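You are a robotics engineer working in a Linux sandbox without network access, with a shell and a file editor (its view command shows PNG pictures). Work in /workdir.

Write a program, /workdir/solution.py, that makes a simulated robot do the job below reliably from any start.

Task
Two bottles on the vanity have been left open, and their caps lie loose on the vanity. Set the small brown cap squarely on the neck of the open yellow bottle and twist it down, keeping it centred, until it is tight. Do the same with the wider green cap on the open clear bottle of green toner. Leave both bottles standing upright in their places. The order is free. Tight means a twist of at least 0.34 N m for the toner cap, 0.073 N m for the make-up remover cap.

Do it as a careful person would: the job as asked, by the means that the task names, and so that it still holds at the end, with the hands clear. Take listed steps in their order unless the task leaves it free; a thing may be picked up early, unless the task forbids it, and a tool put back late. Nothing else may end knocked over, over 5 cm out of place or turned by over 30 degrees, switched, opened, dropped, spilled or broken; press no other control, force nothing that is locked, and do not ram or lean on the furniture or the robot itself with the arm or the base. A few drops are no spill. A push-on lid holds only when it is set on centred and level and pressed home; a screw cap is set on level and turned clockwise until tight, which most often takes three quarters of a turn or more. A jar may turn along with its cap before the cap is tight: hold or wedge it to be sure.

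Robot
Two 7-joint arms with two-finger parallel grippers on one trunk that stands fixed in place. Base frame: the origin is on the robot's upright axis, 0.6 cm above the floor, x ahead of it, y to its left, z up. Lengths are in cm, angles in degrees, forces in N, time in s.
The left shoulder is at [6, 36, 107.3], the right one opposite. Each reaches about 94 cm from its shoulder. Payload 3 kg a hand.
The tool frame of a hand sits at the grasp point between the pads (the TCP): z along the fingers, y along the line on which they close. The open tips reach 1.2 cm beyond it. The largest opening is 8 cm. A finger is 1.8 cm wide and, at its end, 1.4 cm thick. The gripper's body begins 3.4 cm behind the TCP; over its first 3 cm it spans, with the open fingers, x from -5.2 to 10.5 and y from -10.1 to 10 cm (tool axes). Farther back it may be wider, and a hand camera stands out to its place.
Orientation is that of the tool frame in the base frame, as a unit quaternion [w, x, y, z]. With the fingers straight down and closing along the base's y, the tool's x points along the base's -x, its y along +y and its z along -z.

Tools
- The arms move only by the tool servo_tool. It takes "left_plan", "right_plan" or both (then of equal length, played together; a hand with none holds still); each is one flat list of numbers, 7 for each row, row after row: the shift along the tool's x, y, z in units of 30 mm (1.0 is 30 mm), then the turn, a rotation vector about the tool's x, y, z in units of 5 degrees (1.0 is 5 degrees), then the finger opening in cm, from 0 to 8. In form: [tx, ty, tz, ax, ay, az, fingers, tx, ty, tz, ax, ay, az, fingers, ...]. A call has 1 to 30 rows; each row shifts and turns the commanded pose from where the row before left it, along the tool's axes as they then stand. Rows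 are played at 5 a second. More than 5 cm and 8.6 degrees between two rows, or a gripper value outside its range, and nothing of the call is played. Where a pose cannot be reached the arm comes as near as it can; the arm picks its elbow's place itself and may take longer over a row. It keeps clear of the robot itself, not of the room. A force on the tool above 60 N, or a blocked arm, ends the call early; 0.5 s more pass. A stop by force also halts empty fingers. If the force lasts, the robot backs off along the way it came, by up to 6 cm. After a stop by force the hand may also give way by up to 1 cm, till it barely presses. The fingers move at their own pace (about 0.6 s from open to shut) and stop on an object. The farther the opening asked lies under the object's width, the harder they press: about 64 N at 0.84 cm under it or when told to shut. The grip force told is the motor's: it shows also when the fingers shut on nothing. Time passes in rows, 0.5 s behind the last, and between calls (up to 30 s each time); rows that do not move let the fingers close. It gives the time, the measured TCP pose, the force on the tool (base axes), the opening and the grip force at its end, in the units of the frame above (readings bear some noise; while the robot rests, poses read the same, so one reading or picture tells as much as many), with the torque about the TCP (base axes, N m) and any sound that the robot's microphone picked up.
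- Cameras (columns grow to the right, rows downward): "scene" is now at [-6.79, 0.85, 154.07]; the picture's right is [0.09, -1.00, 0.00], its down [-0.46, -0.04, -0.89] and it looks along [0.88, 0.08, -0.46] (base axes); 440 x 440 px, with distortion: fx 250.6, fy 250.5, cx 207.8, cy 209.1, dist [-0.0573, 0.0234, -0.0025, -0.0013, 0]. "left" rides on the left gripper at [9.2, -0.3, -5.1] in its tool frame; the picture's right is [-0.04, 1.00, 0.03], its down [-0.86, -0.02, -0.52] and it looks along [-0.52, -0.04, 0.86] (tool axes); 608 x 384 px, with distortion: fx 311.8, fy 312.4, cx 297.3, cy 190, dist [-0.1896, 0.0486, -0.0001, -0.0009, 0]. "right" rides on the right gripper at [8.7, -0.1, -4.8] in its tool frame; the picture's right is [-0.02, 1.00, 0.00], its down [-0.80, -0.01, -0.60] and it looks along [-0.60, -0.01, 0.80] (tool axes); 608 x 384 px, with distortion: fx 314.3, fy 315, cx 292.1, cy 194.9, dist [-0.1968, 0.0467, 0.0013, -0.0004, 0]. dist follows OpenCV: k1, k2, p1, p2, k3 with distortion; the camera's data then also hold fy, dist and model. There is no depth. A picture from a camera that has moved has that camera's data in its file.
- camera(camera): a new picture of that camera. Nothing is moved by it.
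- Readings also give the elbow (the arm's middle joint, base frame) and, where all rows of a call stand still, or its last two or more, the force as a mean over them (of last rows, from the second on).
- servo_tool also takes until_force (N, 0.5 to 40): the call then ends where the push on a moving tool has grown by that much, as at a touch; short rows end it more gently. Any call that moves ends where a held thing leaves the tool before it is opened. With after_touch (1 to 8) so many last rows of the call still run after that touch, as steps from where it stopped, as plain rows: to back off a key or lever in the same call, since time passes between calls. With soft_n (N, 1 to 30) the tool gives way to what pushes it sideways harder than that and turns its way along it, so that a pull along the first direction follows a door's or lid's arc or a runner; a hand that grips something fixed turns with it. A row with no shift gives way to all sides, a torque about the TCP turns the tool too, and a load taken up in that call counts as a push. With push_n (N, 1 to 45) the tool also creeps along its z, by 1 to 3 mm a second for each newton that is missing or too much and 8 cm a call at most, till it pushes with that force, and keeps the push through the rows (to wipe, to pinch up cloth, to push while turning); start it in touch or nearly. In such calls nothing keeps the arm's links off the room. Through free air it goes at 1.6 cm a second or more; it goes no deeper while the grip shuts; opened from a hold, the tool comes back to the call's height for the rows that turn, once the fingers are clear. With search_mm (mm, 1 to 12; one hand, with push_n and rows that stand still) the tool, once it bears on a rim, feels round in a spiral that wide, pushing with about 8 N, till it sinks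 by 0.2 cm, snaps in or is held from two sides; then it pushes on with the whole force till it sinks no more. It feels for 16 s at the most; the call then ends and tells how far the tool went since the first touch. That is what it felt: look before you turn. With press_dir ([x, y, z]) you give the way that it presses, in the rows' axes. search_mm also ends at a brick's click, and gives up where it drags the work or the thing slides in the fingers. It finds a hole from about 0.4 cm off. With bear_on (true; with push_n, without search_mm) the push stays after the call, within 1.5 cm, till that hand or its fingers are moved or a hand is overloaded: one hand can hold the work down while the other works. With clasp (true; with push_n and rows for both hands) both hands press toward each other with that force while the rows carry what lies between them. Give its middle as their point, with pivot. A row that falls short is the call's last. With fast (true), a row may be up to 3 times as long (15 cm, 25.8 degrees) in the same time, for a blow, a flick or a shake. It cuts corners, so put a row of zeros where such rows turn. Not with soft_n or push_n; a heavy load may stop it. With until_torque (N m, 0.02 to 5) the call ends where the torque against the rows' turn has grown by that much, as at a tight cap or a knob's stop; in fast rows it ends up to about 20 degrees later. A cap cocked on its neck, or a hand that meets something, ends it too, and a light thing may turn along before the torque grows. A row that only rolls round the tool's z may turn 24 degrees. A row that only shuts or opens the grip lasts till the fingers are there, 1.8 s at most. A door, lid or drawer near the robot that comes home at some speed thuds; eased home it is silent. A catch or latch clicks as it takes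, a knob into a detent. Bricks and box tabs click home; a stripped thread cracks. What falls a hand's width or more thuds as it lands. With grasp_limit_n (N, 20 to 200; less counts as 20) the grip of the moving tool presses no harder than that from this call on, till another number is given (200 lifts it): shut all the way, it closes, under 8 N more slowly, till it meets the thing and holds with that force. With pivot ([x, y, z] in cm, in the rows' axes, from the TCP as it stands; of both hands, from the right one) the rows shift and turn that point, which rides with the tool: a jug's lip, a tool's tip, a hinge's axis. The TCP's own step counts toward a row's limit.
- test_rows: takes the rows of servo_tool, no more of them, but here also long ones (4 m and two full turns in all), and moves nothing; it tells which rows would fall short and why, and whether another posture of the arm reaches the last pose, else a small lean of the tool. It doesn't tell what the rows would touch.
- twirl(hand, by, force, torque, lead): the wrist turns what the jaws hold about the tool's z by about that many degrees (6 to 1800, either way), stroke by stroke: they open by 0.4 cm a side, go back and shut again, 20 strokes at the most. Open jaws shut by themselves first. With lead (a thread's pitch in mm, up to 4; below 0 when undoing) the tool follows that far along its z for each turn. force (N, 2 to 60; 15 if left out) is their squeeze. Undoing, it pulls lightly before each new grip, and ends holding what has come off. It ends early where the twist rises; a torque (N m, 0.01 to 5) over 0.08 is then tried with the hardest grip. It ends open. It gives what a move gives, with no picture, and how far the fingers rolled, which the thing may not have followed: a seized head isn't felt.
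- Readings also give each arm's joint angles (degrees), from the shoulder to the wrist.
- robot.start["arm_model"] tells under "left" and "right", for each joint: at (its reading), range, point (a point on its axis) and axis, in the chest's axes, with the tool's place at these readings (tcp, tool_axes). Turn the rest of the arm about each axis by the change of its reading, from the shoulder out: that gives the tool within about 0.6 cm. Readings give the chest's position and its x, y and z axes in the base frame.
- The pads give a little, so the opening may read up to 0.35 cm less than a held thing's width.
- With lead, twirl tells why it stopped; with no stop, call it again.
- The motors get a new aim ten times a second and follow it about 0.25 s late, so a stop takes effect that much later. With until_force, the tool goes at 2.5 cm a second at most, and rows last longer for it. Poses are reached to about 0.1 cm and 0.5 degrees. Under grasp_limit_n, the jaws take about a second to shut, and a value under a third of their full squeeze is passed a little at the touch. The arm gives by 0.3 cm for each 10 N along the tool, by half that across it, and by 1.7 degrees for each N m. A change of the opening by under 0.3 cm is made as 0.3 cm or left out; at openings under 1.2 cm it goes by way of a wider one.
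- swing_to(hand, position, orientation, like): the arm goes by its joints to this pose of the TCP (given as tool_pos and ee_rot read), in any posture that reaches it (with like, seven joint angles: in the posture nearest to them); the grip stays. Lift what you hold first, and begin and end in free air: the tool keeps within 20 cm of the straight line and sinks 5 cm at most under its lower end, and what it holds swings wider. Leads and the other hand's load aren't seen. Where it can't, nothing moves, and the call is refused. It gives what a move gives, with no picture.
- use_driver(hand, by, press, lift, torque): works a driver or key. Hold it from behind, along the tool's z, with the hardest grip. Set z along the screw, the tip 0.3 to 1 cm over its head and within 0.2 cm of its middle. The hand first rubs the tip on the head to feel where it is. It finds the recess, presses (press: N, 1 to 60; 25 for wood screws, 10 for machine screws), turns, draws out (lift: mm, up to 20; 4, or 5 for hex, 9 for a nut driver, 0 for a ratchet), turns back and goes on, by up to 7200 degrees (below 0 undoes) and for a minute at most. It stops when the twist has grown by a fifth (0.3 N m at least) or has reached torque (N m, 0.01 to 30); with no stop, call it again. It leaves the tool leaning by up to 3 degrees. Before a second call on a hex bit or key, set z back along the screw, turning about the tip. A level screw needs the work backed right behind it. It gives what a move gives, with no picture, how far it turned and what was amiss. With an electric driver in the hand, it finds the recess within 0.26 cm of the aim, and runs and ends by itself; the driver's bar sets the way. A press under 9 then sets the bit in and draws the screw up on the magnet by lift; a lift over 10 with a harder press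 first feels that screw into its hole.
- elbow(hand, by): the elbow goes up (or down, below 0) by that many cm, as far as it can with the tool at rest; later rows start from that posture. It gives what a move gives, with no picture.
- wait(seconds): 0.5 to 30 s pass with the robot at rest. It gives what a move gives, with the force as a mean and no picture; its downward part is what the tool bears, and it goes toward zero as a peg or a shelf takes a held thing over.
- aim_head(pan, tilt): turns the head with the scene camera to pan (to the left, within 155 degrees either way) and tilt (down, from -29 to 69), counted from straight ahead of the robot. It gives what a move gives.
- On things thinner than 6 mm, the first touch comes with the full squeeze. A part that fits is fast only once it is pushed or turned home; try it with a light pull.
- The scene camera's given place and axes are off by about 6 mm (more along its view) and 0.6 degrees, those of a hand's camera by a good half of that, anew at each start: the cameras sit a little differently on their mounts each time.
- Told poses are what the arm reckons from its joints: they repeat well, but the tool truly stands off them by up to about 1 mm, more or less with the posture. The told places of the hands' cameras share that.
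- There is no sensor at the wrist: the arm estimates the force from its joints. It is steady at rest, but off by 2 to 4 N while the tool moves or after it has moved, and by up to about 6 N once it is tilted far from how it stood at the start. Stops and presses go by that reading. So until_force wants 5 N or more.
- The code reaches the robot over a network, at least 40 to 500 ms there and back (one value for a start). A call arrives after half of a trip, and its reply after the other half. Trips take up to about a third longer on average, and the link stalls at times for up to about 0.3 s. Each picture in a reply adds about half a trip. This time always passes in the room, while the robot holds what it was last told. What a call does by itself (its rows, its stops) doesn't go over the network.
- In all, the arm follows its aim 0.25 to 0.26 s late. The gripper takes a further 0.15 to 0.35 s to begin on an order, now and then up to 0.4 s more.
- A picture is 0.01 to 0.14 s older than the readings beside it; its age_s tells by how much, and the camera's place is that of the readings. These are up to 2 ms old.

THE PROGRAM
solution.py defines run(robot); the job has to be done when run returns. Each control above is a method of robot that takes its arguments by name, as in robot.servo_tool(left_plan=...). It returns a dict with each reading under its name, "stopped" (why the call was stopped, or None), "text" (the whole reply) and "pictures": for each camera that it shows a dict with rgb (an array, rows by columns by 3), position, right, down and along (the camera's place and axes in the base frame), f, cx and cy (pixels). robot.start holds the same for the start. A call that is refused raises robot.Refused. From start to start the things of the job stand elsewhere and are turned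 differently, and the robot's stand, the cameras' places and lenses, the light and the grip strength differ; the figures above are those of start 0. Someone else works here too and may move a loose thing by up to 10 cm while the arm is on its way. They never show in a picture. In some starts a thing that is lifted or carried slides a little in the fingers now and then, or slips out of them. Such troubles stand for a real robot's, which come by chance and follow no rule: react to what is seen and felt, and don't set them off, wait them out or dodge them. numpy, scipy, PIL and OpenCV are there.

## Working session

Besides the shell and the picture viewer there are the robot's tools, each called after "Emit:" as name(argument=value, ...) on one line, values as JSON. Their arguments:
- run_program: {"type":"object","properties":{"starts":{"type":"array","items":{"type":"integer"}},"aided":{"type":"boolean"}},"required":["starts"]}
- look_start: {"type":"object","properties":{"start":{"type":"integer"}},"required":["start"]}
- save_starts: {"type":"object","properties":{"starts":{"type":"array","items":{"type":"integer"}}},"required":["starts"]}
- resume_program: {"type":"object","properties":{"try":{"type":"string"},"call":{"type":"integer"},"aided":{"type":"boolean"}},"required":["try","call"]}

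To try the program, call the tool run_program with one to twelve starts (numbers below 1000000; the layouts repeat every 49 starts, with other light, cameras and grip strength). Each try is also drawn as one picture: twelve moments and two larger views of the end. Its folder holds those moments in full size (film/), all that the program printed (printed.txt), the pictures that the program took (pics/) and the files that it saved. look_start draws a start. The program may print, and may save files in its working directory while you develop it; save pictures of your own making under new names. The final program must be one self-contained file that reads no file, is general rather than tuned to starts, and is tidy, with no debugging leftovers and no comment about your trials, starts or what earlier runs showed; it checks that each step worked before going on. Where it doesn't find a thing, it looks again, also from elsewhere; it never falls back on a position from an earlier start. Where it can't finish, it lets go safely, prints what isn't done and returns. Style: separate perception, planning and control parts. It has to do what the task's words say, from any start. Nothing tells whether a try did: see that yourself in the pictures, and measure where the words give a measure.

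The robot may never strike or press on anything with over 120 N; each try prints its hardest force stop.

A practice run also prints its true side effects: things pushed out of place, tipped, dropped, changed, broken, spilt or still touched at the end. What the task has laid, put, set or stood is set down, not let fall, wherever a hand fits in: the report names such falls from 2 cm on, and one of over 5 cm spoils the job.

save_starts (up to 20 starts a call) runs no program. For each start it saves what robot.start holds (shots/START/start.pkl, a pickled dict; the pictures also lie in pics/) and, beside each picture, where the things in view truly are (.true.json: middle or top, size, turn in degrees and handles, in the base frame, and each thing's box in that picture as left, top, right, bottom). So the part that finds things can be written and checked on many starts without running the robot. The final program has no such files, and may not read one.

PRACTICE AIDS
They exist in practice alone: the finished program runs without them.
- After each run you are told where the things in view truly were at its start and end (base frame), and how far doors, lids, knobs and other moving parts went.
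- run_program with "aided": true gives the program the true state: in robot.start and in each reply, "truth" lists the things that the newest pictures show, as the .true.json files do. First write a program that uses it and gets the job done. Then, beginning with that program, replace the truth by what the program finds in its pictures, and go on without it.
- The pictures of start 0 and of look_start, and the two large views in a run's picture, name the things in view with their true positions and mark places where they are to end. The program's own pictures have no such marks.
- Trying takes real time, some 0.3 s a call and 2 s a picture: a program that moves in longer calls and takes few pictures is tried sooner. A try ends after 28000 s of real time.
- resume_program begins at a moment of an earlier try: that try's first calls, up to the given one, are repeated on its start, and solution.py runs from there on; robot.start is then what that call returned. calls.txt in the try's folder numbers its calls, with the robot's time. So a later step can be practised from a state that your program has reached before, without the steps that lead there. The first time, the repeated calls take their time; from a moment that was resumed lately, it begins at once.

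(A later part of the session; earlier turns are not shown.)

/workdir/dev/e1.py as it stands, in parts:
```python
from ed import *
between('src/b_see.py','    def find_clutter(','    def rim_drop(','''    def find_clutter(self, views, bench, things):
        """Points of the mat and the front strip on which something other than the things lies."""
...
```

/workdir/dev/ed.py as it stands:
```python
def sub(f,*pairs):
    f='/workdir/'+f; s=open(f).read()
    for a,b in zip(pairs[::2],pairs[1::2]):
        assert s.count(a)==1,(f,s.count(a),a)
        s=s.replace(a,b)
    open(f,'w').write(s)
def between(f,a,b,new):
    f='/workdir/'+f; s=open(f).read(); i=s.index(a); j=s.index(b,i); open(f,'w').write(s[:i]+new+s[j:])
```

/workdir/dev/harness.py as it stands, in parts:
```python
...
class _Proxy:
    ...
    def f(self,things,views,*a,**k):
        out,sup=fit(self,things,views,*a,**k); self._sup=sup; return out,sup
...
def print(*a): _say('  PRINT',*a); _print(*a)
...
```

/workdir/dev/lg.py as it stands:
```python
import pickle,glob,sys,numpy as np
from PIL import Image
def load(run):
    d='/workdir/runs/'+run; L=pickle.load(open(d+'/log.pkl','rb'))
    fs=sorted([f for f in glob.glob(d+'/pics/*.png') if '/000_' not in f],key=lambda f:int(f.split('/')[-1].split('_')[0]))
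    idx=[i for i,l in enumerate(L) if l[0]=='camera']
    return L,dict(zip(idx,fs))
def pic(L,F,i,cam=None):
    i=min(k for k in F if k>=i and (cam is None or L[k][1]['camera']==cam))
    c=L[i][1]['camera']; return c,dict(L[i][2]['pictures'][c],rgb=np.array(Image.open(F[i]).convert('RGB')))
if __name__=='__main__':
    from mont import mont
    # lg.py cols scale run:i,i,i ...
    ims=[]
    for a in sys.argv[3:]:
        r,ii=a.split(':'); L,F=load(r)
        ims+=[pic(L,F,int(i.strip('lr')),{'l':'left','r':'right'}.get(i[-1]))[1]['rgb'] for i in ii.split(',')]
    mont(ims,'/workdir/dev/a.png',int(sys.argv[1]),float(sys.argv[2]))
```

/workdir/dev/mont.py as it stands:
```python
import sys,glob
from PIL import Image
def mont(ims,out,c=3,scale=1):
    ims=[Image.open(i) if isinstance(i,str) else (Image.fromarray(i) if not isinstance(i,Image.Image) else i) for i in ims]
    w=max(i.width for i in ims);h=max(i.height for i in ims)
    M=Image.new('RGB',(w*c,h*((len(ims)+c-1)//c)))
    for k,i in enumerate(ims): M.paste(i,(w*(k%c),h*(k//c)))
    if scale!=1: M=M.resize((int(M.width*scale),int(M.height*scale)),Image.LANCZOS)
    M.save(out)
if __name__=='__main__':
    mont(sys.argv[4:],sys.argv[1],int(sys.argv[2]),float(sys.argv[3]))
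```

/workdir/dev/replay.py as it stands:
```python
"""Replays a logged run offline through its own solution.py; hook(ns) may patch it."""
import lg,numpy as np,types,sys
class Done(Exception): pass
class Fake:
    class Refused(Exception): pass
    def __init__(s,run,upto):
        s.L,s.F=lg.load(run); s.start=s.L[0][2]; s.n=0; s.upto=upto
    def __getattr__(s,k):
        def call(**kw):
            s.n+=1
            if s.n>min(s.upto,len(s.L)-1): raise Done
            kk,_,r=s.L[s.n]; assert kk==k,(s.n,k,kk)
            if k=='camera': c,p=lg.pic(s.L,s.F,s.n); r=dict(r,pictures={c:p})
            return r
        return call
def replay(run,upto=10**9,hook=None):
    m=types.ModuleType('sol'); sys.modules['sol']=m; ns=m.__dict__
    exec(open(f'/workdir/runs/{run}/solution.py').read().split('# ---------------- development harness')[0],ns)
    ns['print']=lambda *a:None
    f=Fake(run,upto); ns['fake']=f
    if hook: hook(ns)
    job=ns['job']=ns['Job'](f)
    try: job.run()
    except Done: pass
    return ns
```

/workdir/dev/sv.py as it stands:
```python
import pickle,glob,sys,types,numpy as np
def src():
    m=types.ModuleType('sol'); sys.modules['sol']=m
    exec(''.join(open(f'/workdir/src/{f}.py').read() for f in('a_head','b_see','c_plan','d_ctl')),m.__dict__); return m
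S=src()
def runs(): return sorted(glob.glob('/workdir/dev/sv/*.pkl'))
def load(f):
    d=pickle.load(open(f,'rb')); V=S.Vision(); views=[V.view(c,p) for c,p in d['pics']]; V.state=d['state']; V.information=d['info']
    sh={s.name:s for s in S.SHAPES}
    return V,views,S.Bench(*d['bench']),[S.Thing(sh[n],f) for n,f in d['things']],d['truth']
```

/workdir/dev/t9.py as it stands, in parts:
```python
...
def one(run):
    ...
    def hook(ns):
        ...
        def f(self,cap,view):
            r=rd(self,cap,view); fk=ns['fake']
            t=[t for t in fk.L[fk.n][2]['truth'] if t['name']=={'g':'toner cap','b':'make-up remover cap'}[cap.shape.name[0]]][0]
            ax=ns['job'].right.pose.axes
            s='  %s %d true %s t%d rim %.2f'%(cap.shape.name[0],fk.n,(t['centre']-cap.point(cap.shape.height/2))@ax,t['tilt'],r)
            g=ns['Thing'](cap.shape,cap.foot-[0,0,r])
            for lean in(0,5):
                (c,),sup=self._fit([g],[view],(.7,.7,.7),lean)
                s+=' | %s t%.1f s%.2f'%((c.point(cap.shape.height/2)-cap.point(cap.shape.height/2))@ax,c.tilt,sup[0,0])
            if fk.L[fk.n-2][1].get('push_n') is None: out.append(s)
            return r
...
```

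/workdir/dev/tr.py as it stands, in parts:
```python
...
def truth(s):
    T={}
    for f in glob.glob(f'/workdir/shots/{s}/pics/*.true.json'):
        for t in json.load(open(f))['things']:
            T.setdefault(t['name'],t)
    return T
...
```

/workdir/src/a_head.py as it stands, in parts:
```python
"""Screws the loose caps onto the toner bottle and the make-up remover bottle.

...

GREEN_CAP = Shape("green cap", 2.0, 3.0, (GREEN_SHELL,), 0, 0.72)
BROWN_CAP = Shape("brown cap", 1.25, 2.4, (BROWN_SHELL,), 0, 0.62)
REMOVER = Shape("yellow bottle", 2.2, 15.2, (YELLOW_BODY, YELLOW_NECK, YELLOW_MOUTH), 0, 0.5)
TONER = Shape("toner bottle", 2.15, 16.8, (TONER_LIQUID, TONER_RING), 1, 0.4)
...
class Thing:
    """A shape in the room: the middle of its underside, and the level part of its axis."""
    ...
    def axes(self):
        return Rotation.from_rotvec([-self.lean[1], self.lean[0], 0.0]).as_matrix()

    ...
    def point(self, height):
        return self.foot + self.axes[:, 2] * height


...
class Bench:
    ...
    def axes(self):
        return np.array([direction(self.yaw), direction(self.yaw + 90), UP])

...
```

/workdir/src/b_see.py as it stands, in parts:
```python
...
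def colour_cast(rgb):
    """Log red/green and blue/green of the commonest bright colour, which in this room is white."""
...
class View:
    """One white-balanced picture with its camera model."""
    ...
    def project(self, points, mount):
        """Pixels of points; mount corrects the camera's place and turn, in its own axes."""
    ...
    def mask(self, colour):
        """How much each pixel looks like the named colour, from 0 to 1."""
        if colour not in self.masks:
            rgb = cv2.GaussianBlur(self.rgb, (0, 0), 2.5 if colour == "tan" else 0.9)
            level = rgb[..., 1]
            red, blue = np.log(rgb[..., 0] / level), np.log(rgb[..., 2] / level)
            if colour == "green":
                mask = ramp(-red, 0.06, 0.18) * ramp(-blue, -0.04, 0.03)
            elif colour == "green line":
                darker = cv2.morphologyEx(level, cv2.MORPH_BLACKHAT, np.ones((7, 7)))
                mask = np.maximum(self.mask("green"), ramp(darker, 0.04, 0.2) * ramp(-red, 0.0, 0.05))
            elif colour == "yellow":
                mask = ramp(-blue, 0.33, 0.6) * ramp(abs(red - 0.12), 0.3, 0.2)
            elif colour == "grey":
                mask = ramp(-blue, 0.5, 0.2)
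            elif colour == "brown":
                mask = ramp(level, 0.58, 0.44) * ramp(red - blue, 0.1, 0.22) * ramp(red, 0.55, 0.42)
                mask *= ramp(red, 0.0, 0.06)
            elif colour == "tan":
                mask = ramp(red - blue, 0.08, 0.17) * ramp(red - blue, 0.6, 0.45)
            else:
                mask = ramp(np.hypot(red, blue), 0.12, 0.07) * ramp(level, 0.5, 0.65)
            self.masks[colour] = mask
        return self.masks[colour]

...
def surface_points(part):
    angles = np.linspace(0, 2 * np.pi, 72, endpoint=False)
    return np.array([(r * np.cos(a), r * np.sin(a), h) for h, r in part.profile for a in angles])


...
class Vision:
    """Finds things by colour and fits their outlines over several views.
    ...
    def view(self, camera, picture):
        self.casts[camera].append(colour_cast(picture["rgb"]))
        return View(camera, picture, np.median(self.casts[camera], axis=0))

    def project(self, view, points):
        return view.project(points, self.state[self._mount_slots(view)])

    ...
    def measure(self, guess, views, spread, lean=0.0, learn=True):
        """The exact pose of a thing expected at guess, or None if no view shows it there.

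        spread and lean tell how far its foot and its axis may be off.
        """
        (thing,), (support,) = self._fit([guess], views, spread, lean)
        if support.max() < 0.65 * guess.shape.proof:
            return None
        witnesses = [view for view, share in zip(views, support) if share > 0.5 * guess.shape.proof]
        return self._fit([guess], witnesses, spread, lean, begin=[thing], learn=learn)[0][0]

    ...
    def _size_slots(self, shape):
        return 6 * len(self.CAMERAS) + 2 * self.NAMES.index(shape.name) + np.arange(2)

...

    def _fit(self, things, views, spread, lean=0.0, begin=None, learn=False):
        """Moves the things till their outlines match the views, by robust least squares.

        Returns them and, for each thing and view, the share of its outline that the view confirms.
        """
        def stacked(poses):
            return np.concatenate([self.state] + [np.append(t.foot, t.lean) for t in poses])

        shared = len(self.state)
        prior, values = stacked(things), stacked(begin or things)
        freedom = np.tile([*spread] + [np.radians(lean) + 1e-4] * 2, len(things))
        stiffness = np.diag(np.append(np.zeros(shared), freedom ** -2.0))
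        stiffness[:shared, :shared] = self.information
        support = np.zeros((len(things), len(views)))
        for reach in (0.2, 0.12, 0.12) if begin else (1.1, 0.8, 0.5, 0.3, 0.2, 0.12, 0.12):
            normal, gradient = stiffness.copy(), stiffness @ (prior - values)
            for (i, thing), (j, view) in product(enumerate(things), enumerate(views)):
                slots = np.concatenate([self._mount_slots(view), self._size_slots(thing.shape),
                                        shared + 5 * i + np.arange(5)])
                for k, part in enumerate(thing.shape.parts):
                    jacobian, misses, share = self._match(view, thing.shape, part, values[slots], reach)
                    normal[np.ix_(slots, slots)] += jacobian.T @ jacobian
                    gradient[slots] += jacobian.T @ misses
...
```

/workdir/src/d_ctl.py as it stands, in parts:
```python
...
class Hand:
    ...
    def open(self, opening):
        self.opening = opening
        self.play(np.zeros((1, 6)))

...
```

View /workdir/dev/a.png

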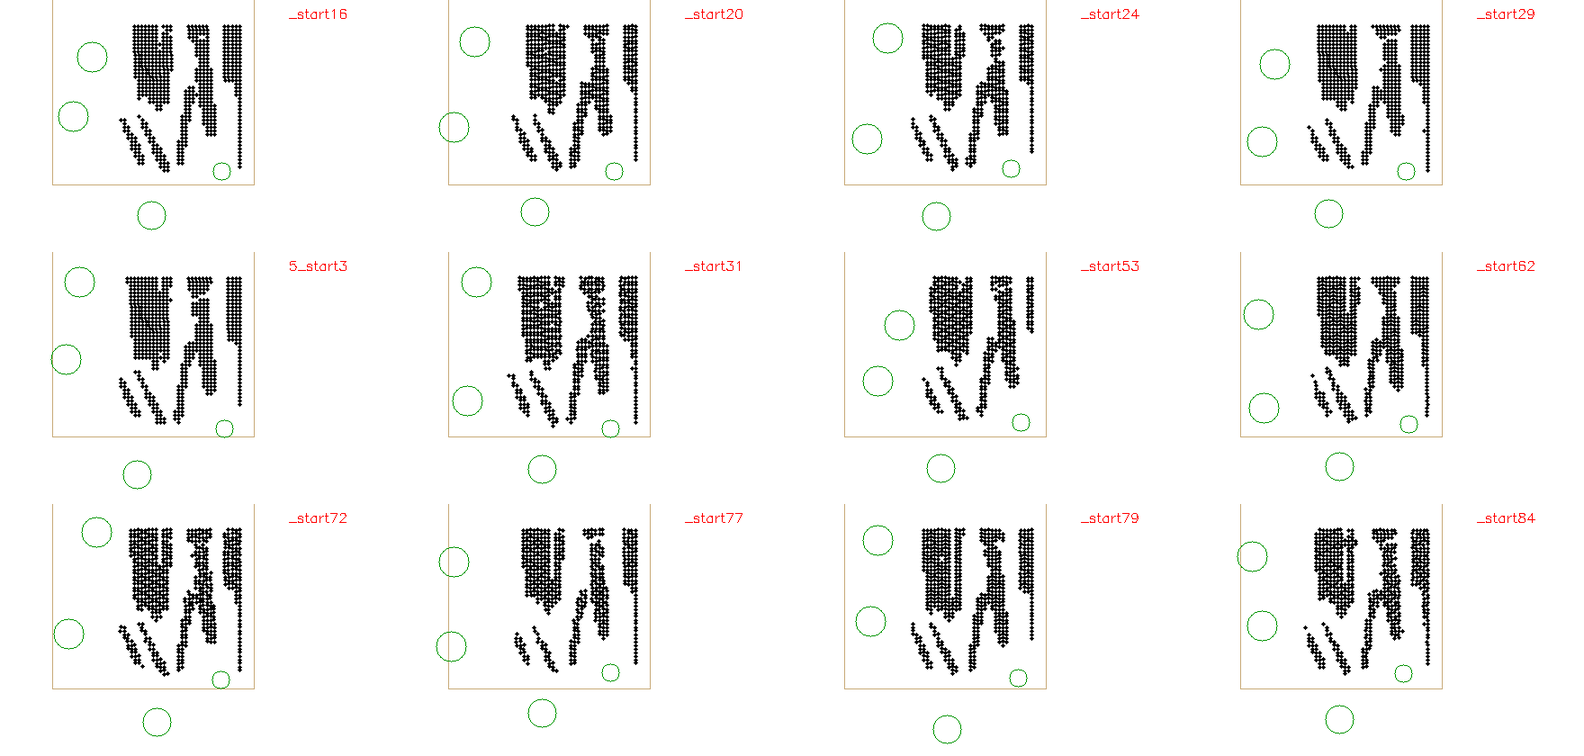

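```bash
cd /workdir/dev; python3 - <<'E'
import glob,re,numpy as np
for d in sorted(glob.glob('/workdir/runs/015_*')):
    last=''
    for l in open(d+'/trace.txt'):
        if re.match(r'\d+ ',l): last=' '.join(l.split()[:3])
        m=re.search(r'SEE measure (\w+) bottle \[.*err \[(.*?)\] sup \[(.*?)\]',l)
        if m:
            e=np.array(m[2].split(),float); s=list(map(float,m[3].split()))
            if max(s)<.55 or np.hypot(*e[:2])>.3: print(d[-11:],last,m[1],e,s)
E
```

```text
015_start20 44 67.8 take_bottle/face_bottle toner [ 0.09 -0.16 -0.17] [0.06, 0.27]
015_start24 24 52.0 take_bottle/face_bottle toner [-0.08  0.08  0.05] [0.08, 0.31]
015_start31 24 40.6 take_bottle/face_bottle toner [-0.13 -0.1   0.04] [0.2, 0.42]
015_start53 74 118.6 set_down/release_bottle toner [-0.05 -0.36  0.16] [0.62, 0.28]
015_start53 74 118.6 set_down/release_bottle toner [-0.05 -0.36  0.16] [0.61, 0.3]
015_start53 83 127.1 close_bottle/take_bottle toner [-0.03 -0.38  0.2 ] [0.73]
015_start62 54 78.4 set_down/release_bottle toner [ 0.24 -0.19  0.25] [0.83, 0.53]
015_start62 237 370.6 set_down/release_bottle yellow [ 0.25 -0.17  0.22] [0.56, 0.97]
015_start84 331 431.4 close_bottle/measure_mouth yellow [-0.08  0.07  0.04] [0.47, 0.53, 0.41]
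```

```bash
cd /workdir/dev; python3 lg.py 3 0.9 015_start20:44l,44r,50l 015_start24:24l,24r,30l 015_start31:24l,24r,30l 015_start53:74l,74r,84l; grep -A4 "^44 " ../runs/015_start20/trace.txt | cut -c1-150;  grep -A4 "^24 " ../runs/015_start24/trace.txt | cut -c1-150
```

```text
44 67.8 take_bottle/face_bottle L [63.41 17.3  97.83] F [-4.1 -1.1 -0.4] g 5.49   
     SEE measure toner bottle [66.39 10.84 86.13] tilt 0.0 err [ 0.09 -0.16 -0.17] sup [0.06 0.27]
49 71.5 bring/take_bottle L [64.71 14.53 97.5 ] F [-2.2  1.1 -1. ] g 5.49   
     SEE measure toner bottle [66.4  10.88 86.1 ] tilt 0.0 err [ 0.1  -0.12 -0.2 ] sup [0.45 0.55]
54 76.3 bring/take_bottle L [66.43 10.83 97.53] F [-4.6  1.  -0.3] g 5.49 {'until_force': 9}  
24 52.0 take_bottle/face_bottle L [65.84 11.36 99.03] F [ 1.  -1.4  1.1] g 5.51   
     SEE measure toner bottle [68.62  5.08 87.25] tilt 0.0 err [-0.08  0.08  0.05] sup [0.08 0.31]
29 57.9 bring/take_bottle L [66.9   8.69 98.65] F [ 1.  -1.   0.7] g 5.51   
     SEE measure toner bottle [68.64  5.15 87.21] tilt 0.0 err [-0.06  0.15  0.01] sup [0.38 0.59]
34 64.5 bring/take_bottle L [68.67  5.14 98.52] F [-0.1 -0.9  1. ] g 5.51 {'until_force': 9}  
```

View /workdir/dev/a.png

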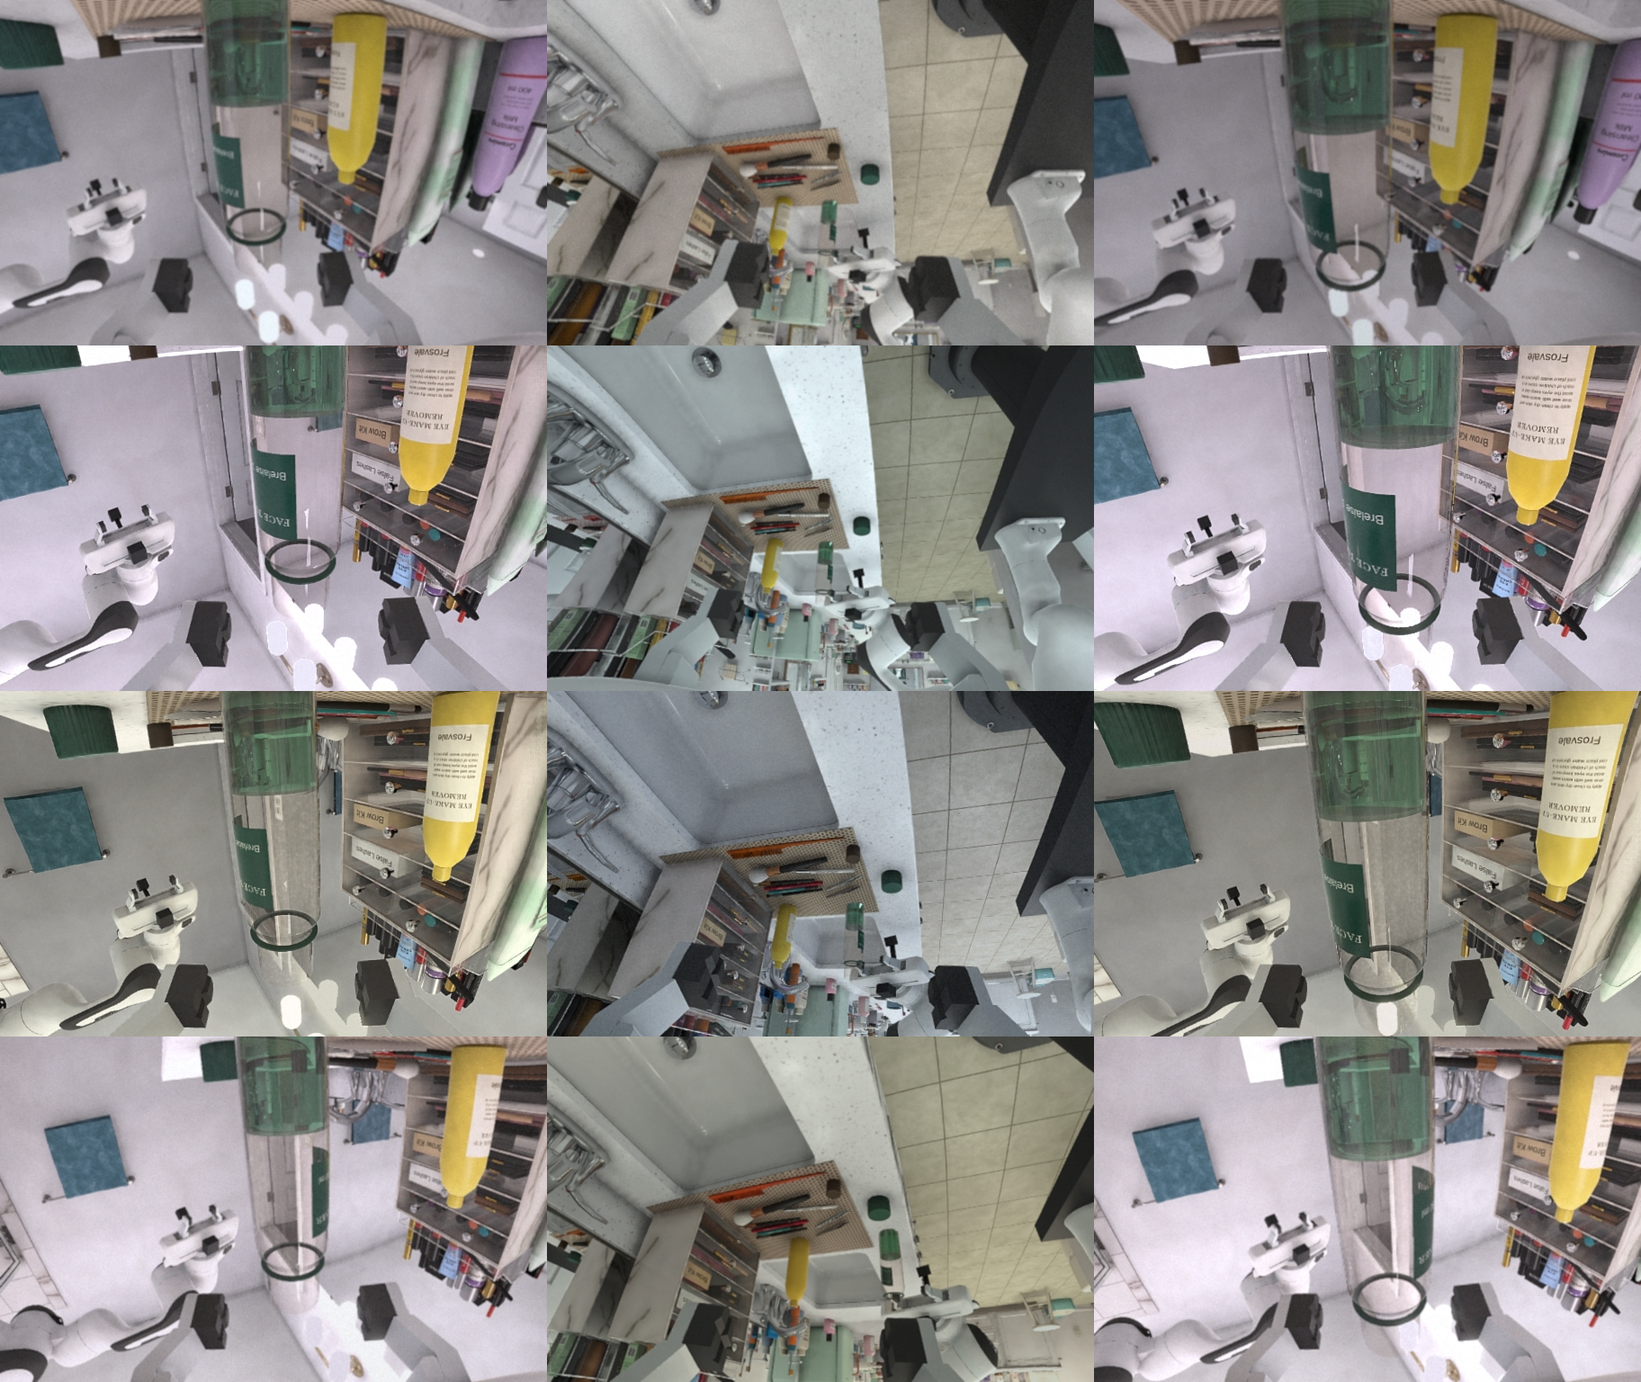

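```bash
cd /workdir/dev; cat > t12.py <<'E'
from sv import *
import lg,cv2
from mont import mont
ims=[]
for r,i in (('015_start20',44),('015_start24',24),('015_start31',24),('015_start53',74)):
    L,F=lg.load(r); c,p=lg.pic(L,F,i,'left'); V=S.Vision(); v=V.view(c,p); print(V.casts,[S.colour_cast(lg.pic(L,F,k)[1]['rgb']).round(2) for k in F if L[k][1]['camera']=='left'][::8])
    lv=v.rgb[...,1]; rgb=cv2.GaussianBlur(v.rgb,(0,0),.9); red=np.log(rgb[...,0]/rgb[...,1]); blue=np.log(rgb[...,2]/rgb[...,1])
    s=np.s_[190:320,230:400]
    g=lambda m:np.clip(m[s]*255,0,255).astype(np.uint8)[...,None].repeat(3,2)
    ims+=[np.clip(v.rgb[s]*200,0,255).astype(np.uint8),g(v.mask('green line')),g(.5-red*2),g(.5-blue*2)]
mont(ims,'a.png',4,2)
E
python3 t12.py
```

```text
{'left': [array([0.025, 0.045])], 'right': []} [array([0.03, 0.05]), array([0.03, 0.05]), array([0.03, 0.05]), array([0.03, 0.05]), array([0.03, 0.05]), array([0.03, 0.05]), array([0.03, 0.05]), array([0.03, 0.05])]
{'left': [array([0.045, 0.075])], 'right': []} [array([0.05, 0.08]), array([0.05, 0.08]), array([0.05, 0.08]), array([0.05, 0.08]), array([0.05, 0.08]), array([0.05, 0.08]), array([0.05, 0.08]), array([0.05, 0.08]), array([0.05, 0.08])]
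{'left': [array([ 0.005, -0.045])], 'right': []} [array([ 0.  , -0.04]), array([ 0.  , -0.03]), array([ 0.  , -0.03]), array([ 0.04, -0.12]), array([ 0.  , -0.03]), array([ 0.04, -0.12]), array([ 0.  , -0.03])]
{'left': [array([0.035, 0.045])], 'right': []} [array([0.04, 0.05]), array([0.04, 0.05]), array([0.05, 0.05]), array([0.04, 0.06]), array([0.05, 0.05]), array([0.05, 0.05]), array([0.04, 0.05]), array([0.04, 0.05]), array([0.05, 0.05])]
```

View /workdir/dev/a.png

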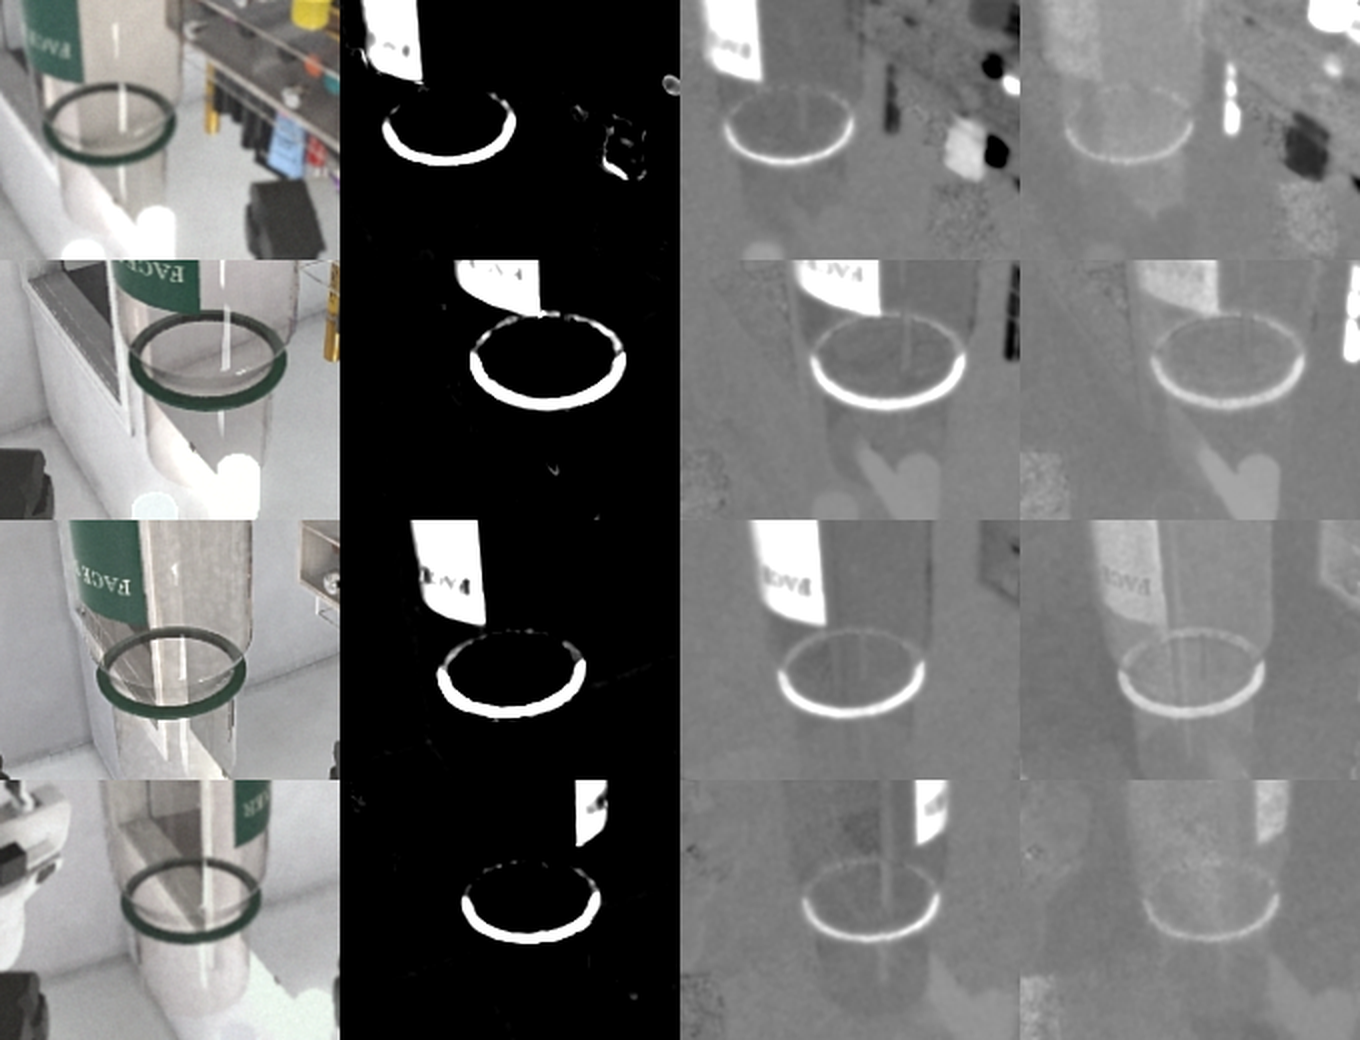

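```bash
cd /workdir/dev; cat > cache_meas.py <<'E'
"""Caches every Vision.measure call of runs: picture call numbers, guess, state and truth."""
from replay import *
import glob,pickle,os,sys
from multiprocessing import Pool
os.makedirs('ms',exist_ok=True)
TN={'toner bottle':'toner bottle','yellow bottle':'make-up remover bottle','green cap':'toner cap','brown cap':'make-up remover cap'}
def one(run):
    out=[]
    def hook(ns):
        V=ns['Vision']; vw=V.view; ms=V.measure
        def view(self,c,p):
            v=vw(self,c,p); v.id=(c,ns['fake'].n,np.median(self.casts[c],axis=0)); return v
        V.view=view
        def measure(self,guess,views,*a,**k):
            fk=ns['fake']; t=[t for _,_,r in fk.L[:fk.n+1] for t in r.get('truth') or [] if t['name']==TN[guess.shape.name]][-1]
            out.append(dict(n=fk.n,views=[v.id for v in views],shape=[n for n,s in ns.items() if s is guess.shape][0],foot=guess.foot,a=a,k=k,state=self.state.copy(),info=self.information.copy(),truth=t))
            return ms(self,guess,views,*a,**k)
        V.measure=measure
    replay(run,hook=hook); pickle.dump(out,open(f'ms/{run}.pkl','wb')); return len(out)
if __name__=='__main__':
    runs=[d.split('/')[-1] for d in sorted(glob.glob('/workdir/runs/'+sys.argv[1]+'_*'))]
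    with Pool(2) as p: print(p.map(one,runs))
E
time python3 cache_meas.py 015
cat > t13.py <<'E'
from sv import *
import lg,cv2
from mont import mont
np.set_printoptions(suppress=True,precision=2,linewidth=200)
def draw(V,v,t,im,col):
    for part in t.shape.parts:
        s=V.state[V._size_slots(t.shape)]
        px=V.project(v,t.foot+(S.surface_points(part)*[1+s[0],1+s[0],1+s[1]])@t.axes.T); cv2.polylines(im,[cv2.convexHull((px*16).astype(np.int32))],True,col,1,cv2.LINE_AA,4)
if __name__=='__main__':
  ims=[]
  for r in ('015_start20','015_start24','015_start31','015_start53'):
    L,F=lg.load(r); m=[m for m in pickle.load(open(f'ms/{r}.pkl','rb')) if m['shape']=='TONER'][0]
    V=S.Vision(); V.state,V.information=m['state'],m['info']; views=[S.View(c,lg.pic(L,F,n)[1],cast) for c,n,cast in m['views']]
    g=S.Thing(S.TONER,m['foot']); im=np.clip(views[0].rgb*200,0,255).astype(np.uint8).copy(); draw(V,views[0],g,im,(255,0,0))
    (t,),sup=V._fit([g],views,*m['a'],learn=True); draw(V,views[0],t,im,(0,0,255)); ims.append(im[:,180:460]); print(r,sup,V.state[:3],np.degrees(V.state[3:6]),V.state[12:])
  mont(ims,'a.png',4,1.5)
E
python3 t13.py
```

```text
[24, 24, 27, 33, 33, 21, 33, 28, 21, 27, 24, 33]
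015_start20 [[0.59 0.27]] [0.05 0.54 0.19] [-0.29  0.02  0.  ] [-0.02  0.01 -0.   -0.   -0.01 -0.01 -0.01  0.01]
015_start24 [[0.92 0.34]] [0.26 0.44 0.1 ] [-0.39  0.13  0.04] [-0.01 -0.    0.   -0.01 -0.01 -0.01 -0.    0.  ]
015_start31 [[0.75 0.44]] [ 0.09 -0.44  0.22] [ 0.17  0.06 -0.02] [-0.    0.    0.   -0.01 -0.01 -0.01 -0.    0.02]
015_start53 [[0.7 0.3]] [-0.01  0.11  0.46] [-0.11  0.   -0.02] [-0.01  0.01  0.01 -0.01 -0.01 -0.    0.01  0.02]
real	0m57.734s
user	1m49.343s
sys	0m1.381s
```

View /workdir/dev/a.png

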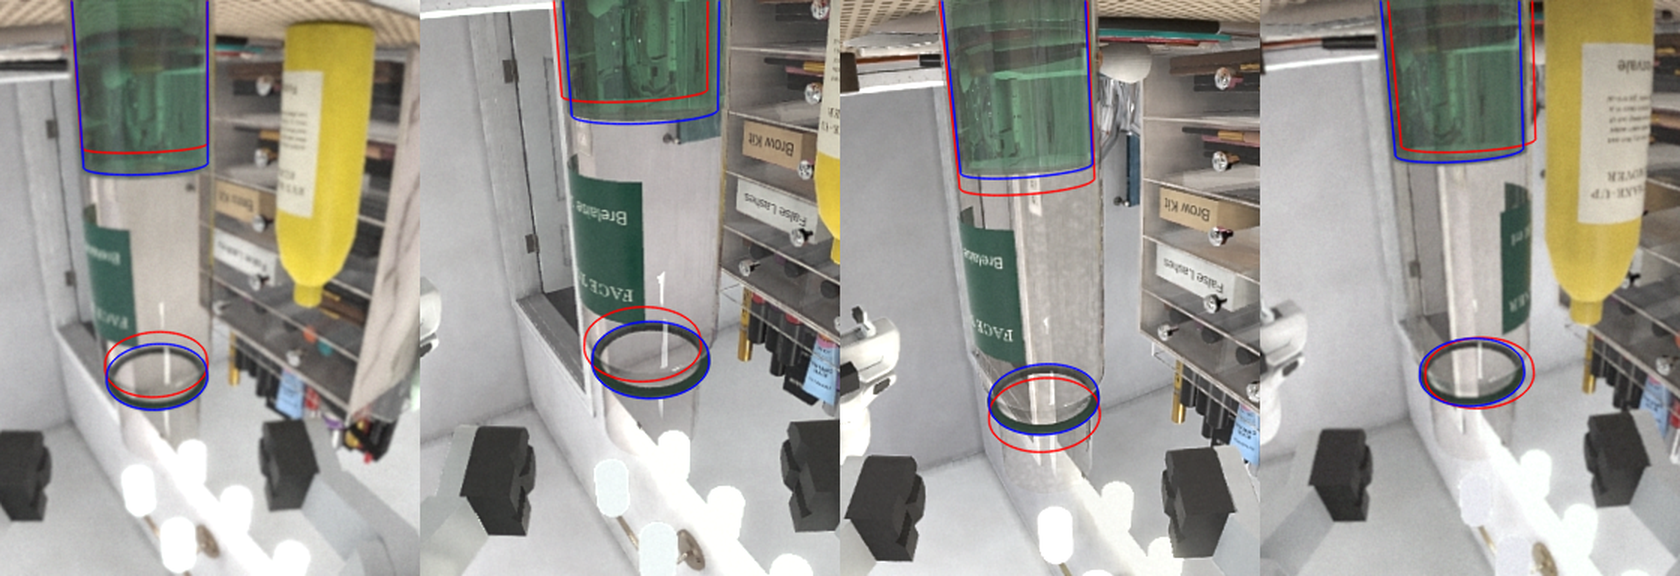

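```bash
cd /workdir/dev; cat > t14.py <<'E'
from sv import *
import lg
from multiprocessing import Pool
np.set_printoptions(suppress=True,precision=2,linewidth=200)
def one(f):
    r=f.split('/')[-1][:-4]; L,F=lg.load(r); M=pickle.load(open(f,'rb')); V=S.Vision(); V.state,V.information=M[0]['state'],M[0]['info']; R={}
    fit=V._fit
    def f_(*a,**k): o=fit(*a,**k); V.sup=o[1][0]; return o
    V._fit=f_
    for m in M:
        views=[S.View(c,lg.pic(L,F,n)[1],cast) for c,n,cast in m['views']]; sh=getattr(S,m['shape'])
        t=V.measure(S.Thing(sh,m['foot']),views,*m['a'],**m['k']); h=[s for s in S.SHAPES if s.name==sh.name][0].height
        e=t.point(h/2)-m['truth']['centre'] if t else np.full(3,9.)
        R.setdefault(sh.name[0]+str(len(views)),[]).append((np.hypot(*e[:2]),abs(e[2]),-V.sup.max()))
    return r[4:].ljust(9)+' '.join('%s %.2f %.2f s%.2f |'%(k,*abs(np.max(R[k],0))) for k in sorted(R))
with Pool(2) as p: print(*p.map(one,sorted(glob.glob('ms/*.pkl'))),sep='\n')
E
python3 t14.py; python3 - <<'E'
from ed import *
sub('src/b_see.py','''        (thing,), (support,) = self._fit([guess], views, spread, lean)
        if''','''        _, (support,) = self._fit([guess], views, spread, lean)
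        if''','lean, begin=[thing], learn=learn)','lean, learn)','lean=0.0, begin=None, learn=False','lean=0.0, learn=False',
'''        def stacked(poses):
            return np.concatenate([self.state] + [np.append(t.foot, t.lean) for t in poses])

''','','''        prior, values = stacked(things), stacked(begin or things)
''','''        prior = np.concatenate([self.state] + [np.append(thing.foot, thing.lean) for thing in things])
        values = prior.copy()
''','(0.2, 0.12, 0.12) if begin else ','')
E
echo; python3 t14.py
```

```text
start16  b1 0.03 0.02 s0.88 | g1 0.06 0.02 s0.94 | t2 0.11 0.11 s0.70 | t3 0.04 0.03 s0.89 | y2 0.12 0.06 s0.72 | y3 0.07 0.05 s0.62 |
start20  b1 0.08 0.04 s0.86 | g1 0.17 0.11 s0.89 | t2 0.27 0.20 s0.27 | t3 0.05 0.04 s0.91 | y2 0.05 0.07 s0.67 | y3 0.13 0.06 s0.69 |
start24  b1 0.05 0.17 s0.83 | g1 0.09 0.17 s0.95 | t2 0.16 0.15 s0.31 | t3 0.04 0.14 s0.89 | y2 0.13 0.22 s0.55 | y3 0.01 0.09 s0.66 |
start29  b1 0.06 0.06 s0.94 | g1 0.10 0.04 s0.95 | t2 0.27 0.15 s0.56 | t3 0.06 0.02 s0.89 | y2 0.13 0.17 s0.69 | y3 0.06 0.13 s0.64 |
start3   b1 0.09 0.14 s0.66 | g1 0.11 0.05 s0.78 | t2 0.28 0.17 s0.66 | t3 0.02 0.06 s0.92 | y2 0.11 0.13 s0.72 | y3 0.07 0.03 s0.64 |
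start31  b1 0.03 0.02 s0.72 | g1 0.06 0.06 s0.91 | t2 0.17 0.13 s0.42 | t3 0.02 0.09 s0.91 | y2 0.12 0.14 s0.67 | y3 0.03 0.07 s0.61 |
start53  b1 0.09 0.05 s0.58 | g1 0.06 0.21 s0.89 | t2 0.38 0.24 s0.61 | t3 0.09 0.04 s0.89 | y2 0.16 0.19 s0.66 | y3 0.11 0.06 s0.73 |
start62  b1 0.16 0.19 s0.80 | g1 0.19 0.28 s0.88 | t2 0.30 0.28 s0.73 | t3 0.21 0.40 s0.95 | y2 0.30 0.25 s0.92 | y3 0.17 0.13 s0.72 |
start72  b1 0.10 0.14 s0.67 | g1 0.06 0.20 s0.81 | t2 0.12 0.12 s0.73 | t3 0.06 0.10 s0.88 | y2 0.06 0.23 s0.70 | y3 0.03 0.06 s0.69 |
start77  b1 0.04 0.07 s0.83 | g1 0.07 0.19 s0.73 | t2 0.22 0.16 s0.69 | t3 0.03 0.09 s0.86 | y2 0.08 0.14 s0.69 | y3 0.04 0.06 s0.55 |
start79  b1 0.07 0.07 s0.78 | g1 0.12 0.07 s0.84 | t2 0.25 0.04 s0.86 | t3 0.04 0.08 s0.83 | y2 0.10 0.16 s0.69 | y3 0.02 0.01 s0.64 |
start84  b1 0.09 0.12 s0.84 | g1 0.16 0.11 s0.91 | t2 0.23 0.12 s0.75 | t3 0.14 0.09 s0.89 | y2 0.23 0.19 s0.69 | y3 0.11 0.04 s0.53 |

start16  b1 0.03 0.02 s0.88 | g1 0.06 0.02 s0.94 | t2 0.11 0.11 s0.70 | t3 0.04 0.03 s0.89 | y2 0.12 0.06 s0.72 | y3 0.07 0.05 s0.62 |
start20  b1 0.08 0.04 s0.86 | g1 0.17 0.11 s0.89 | t2 0.30 0.18 s0.59 | t3 0.05 0.05 s0.91 | y2 0.06 0.06 s0.66 | y3 0.12 0.06 s0.70 |
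start24  b1 0.04 0.17 s0.83 | g1 0.08 0.17 s0.95 | t2 0.14 0.17 s0.75 | t3 0.04 0.15 s0.89 | y2 0.13 0.21 s0.55 | y3 0.01 0.09 s0.66 |
start29  b1 0.06 0.06 s0.94 | g1 0.10 0.04 s0.95 | t2 0.26 0.14 s0.56 | t3 0.06 0.02 s0.89 | y2 0.13 0.16 s0.69 | y3 0.06 0.14 s0.62 |
start3   b1 0.09 0.14 s0.66 | g1 0.11 0.05 s0.78 | t2 0.28 0.17 s0.66 | t3 0.02 0.06 s0.94 | y2 0.11 0.11 s0.70 | y3 0.07 0.03 s0.66 |
start31  b1 0.04 0.02 s0.72 | g1 0.06 0.06 s0.91 | t2 0.16 0.13 s0.70 | t3 0.01 0.09 s0.92 | y2 0.11 0.14 s0.67 | y3 0.04 0.08 s0.64 |
start53  b1 0.09 0.05 s0.58 | g1 0.06 0.21 s0.89 | t2 0.37 0.24 s0.61 | t3 0.09 0.04 s0.89 | y2 0.18 0.17 s0.66 | y3 0.11 0.06 s0.72 |
start62  b1 0.16 0.19 s0.80 | g1 0.19 0.28 s0.88 | t2 0.31 0.28 s0.73 | t3 0.21 0.40 s0.95 | y2 0.30 0.25 s0.92 | y3 0.17 0.13 s0.72 |
start72  b1 0.10 0.14 s0.67 | g1 0.06 0.21 s0.81 | t2 0.12 0.12 s0.75 | t3 0.06 0.10 s0.88 | y2 0.06 0.23 s0.70 | y3 0.03 0.06 s0.69 |
start77  b1 0.04 0.07 s0.86 | g1 0.07 0.19 s0.73 | t2 0.21 0.17 s0.69 | t3 0.03 0.09 s0.86 | y2 0.08 0.14 s0.69 | y3 0.04 0.05 s0.56 |
start79  b1 0.07 0.07 s0.80 | g1 0.12 0.07 s0.84 | t2 0.25 0.04 s0.86 | t3 0.04 0.08 s0.83 | y2 0.10 0.15 s0.67 | y3 0.01 0.01 s0.62 |
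start84  b1 0.09 0.12 s0.83 | g1 0.16 0.11 s0.91 | t2 0.23 0.12 s0.78 | t3 0.14 0.09 s0.91 | y2 0.23 0.18 s0.66 | y3 0.11 0.04 s0.53 |
```

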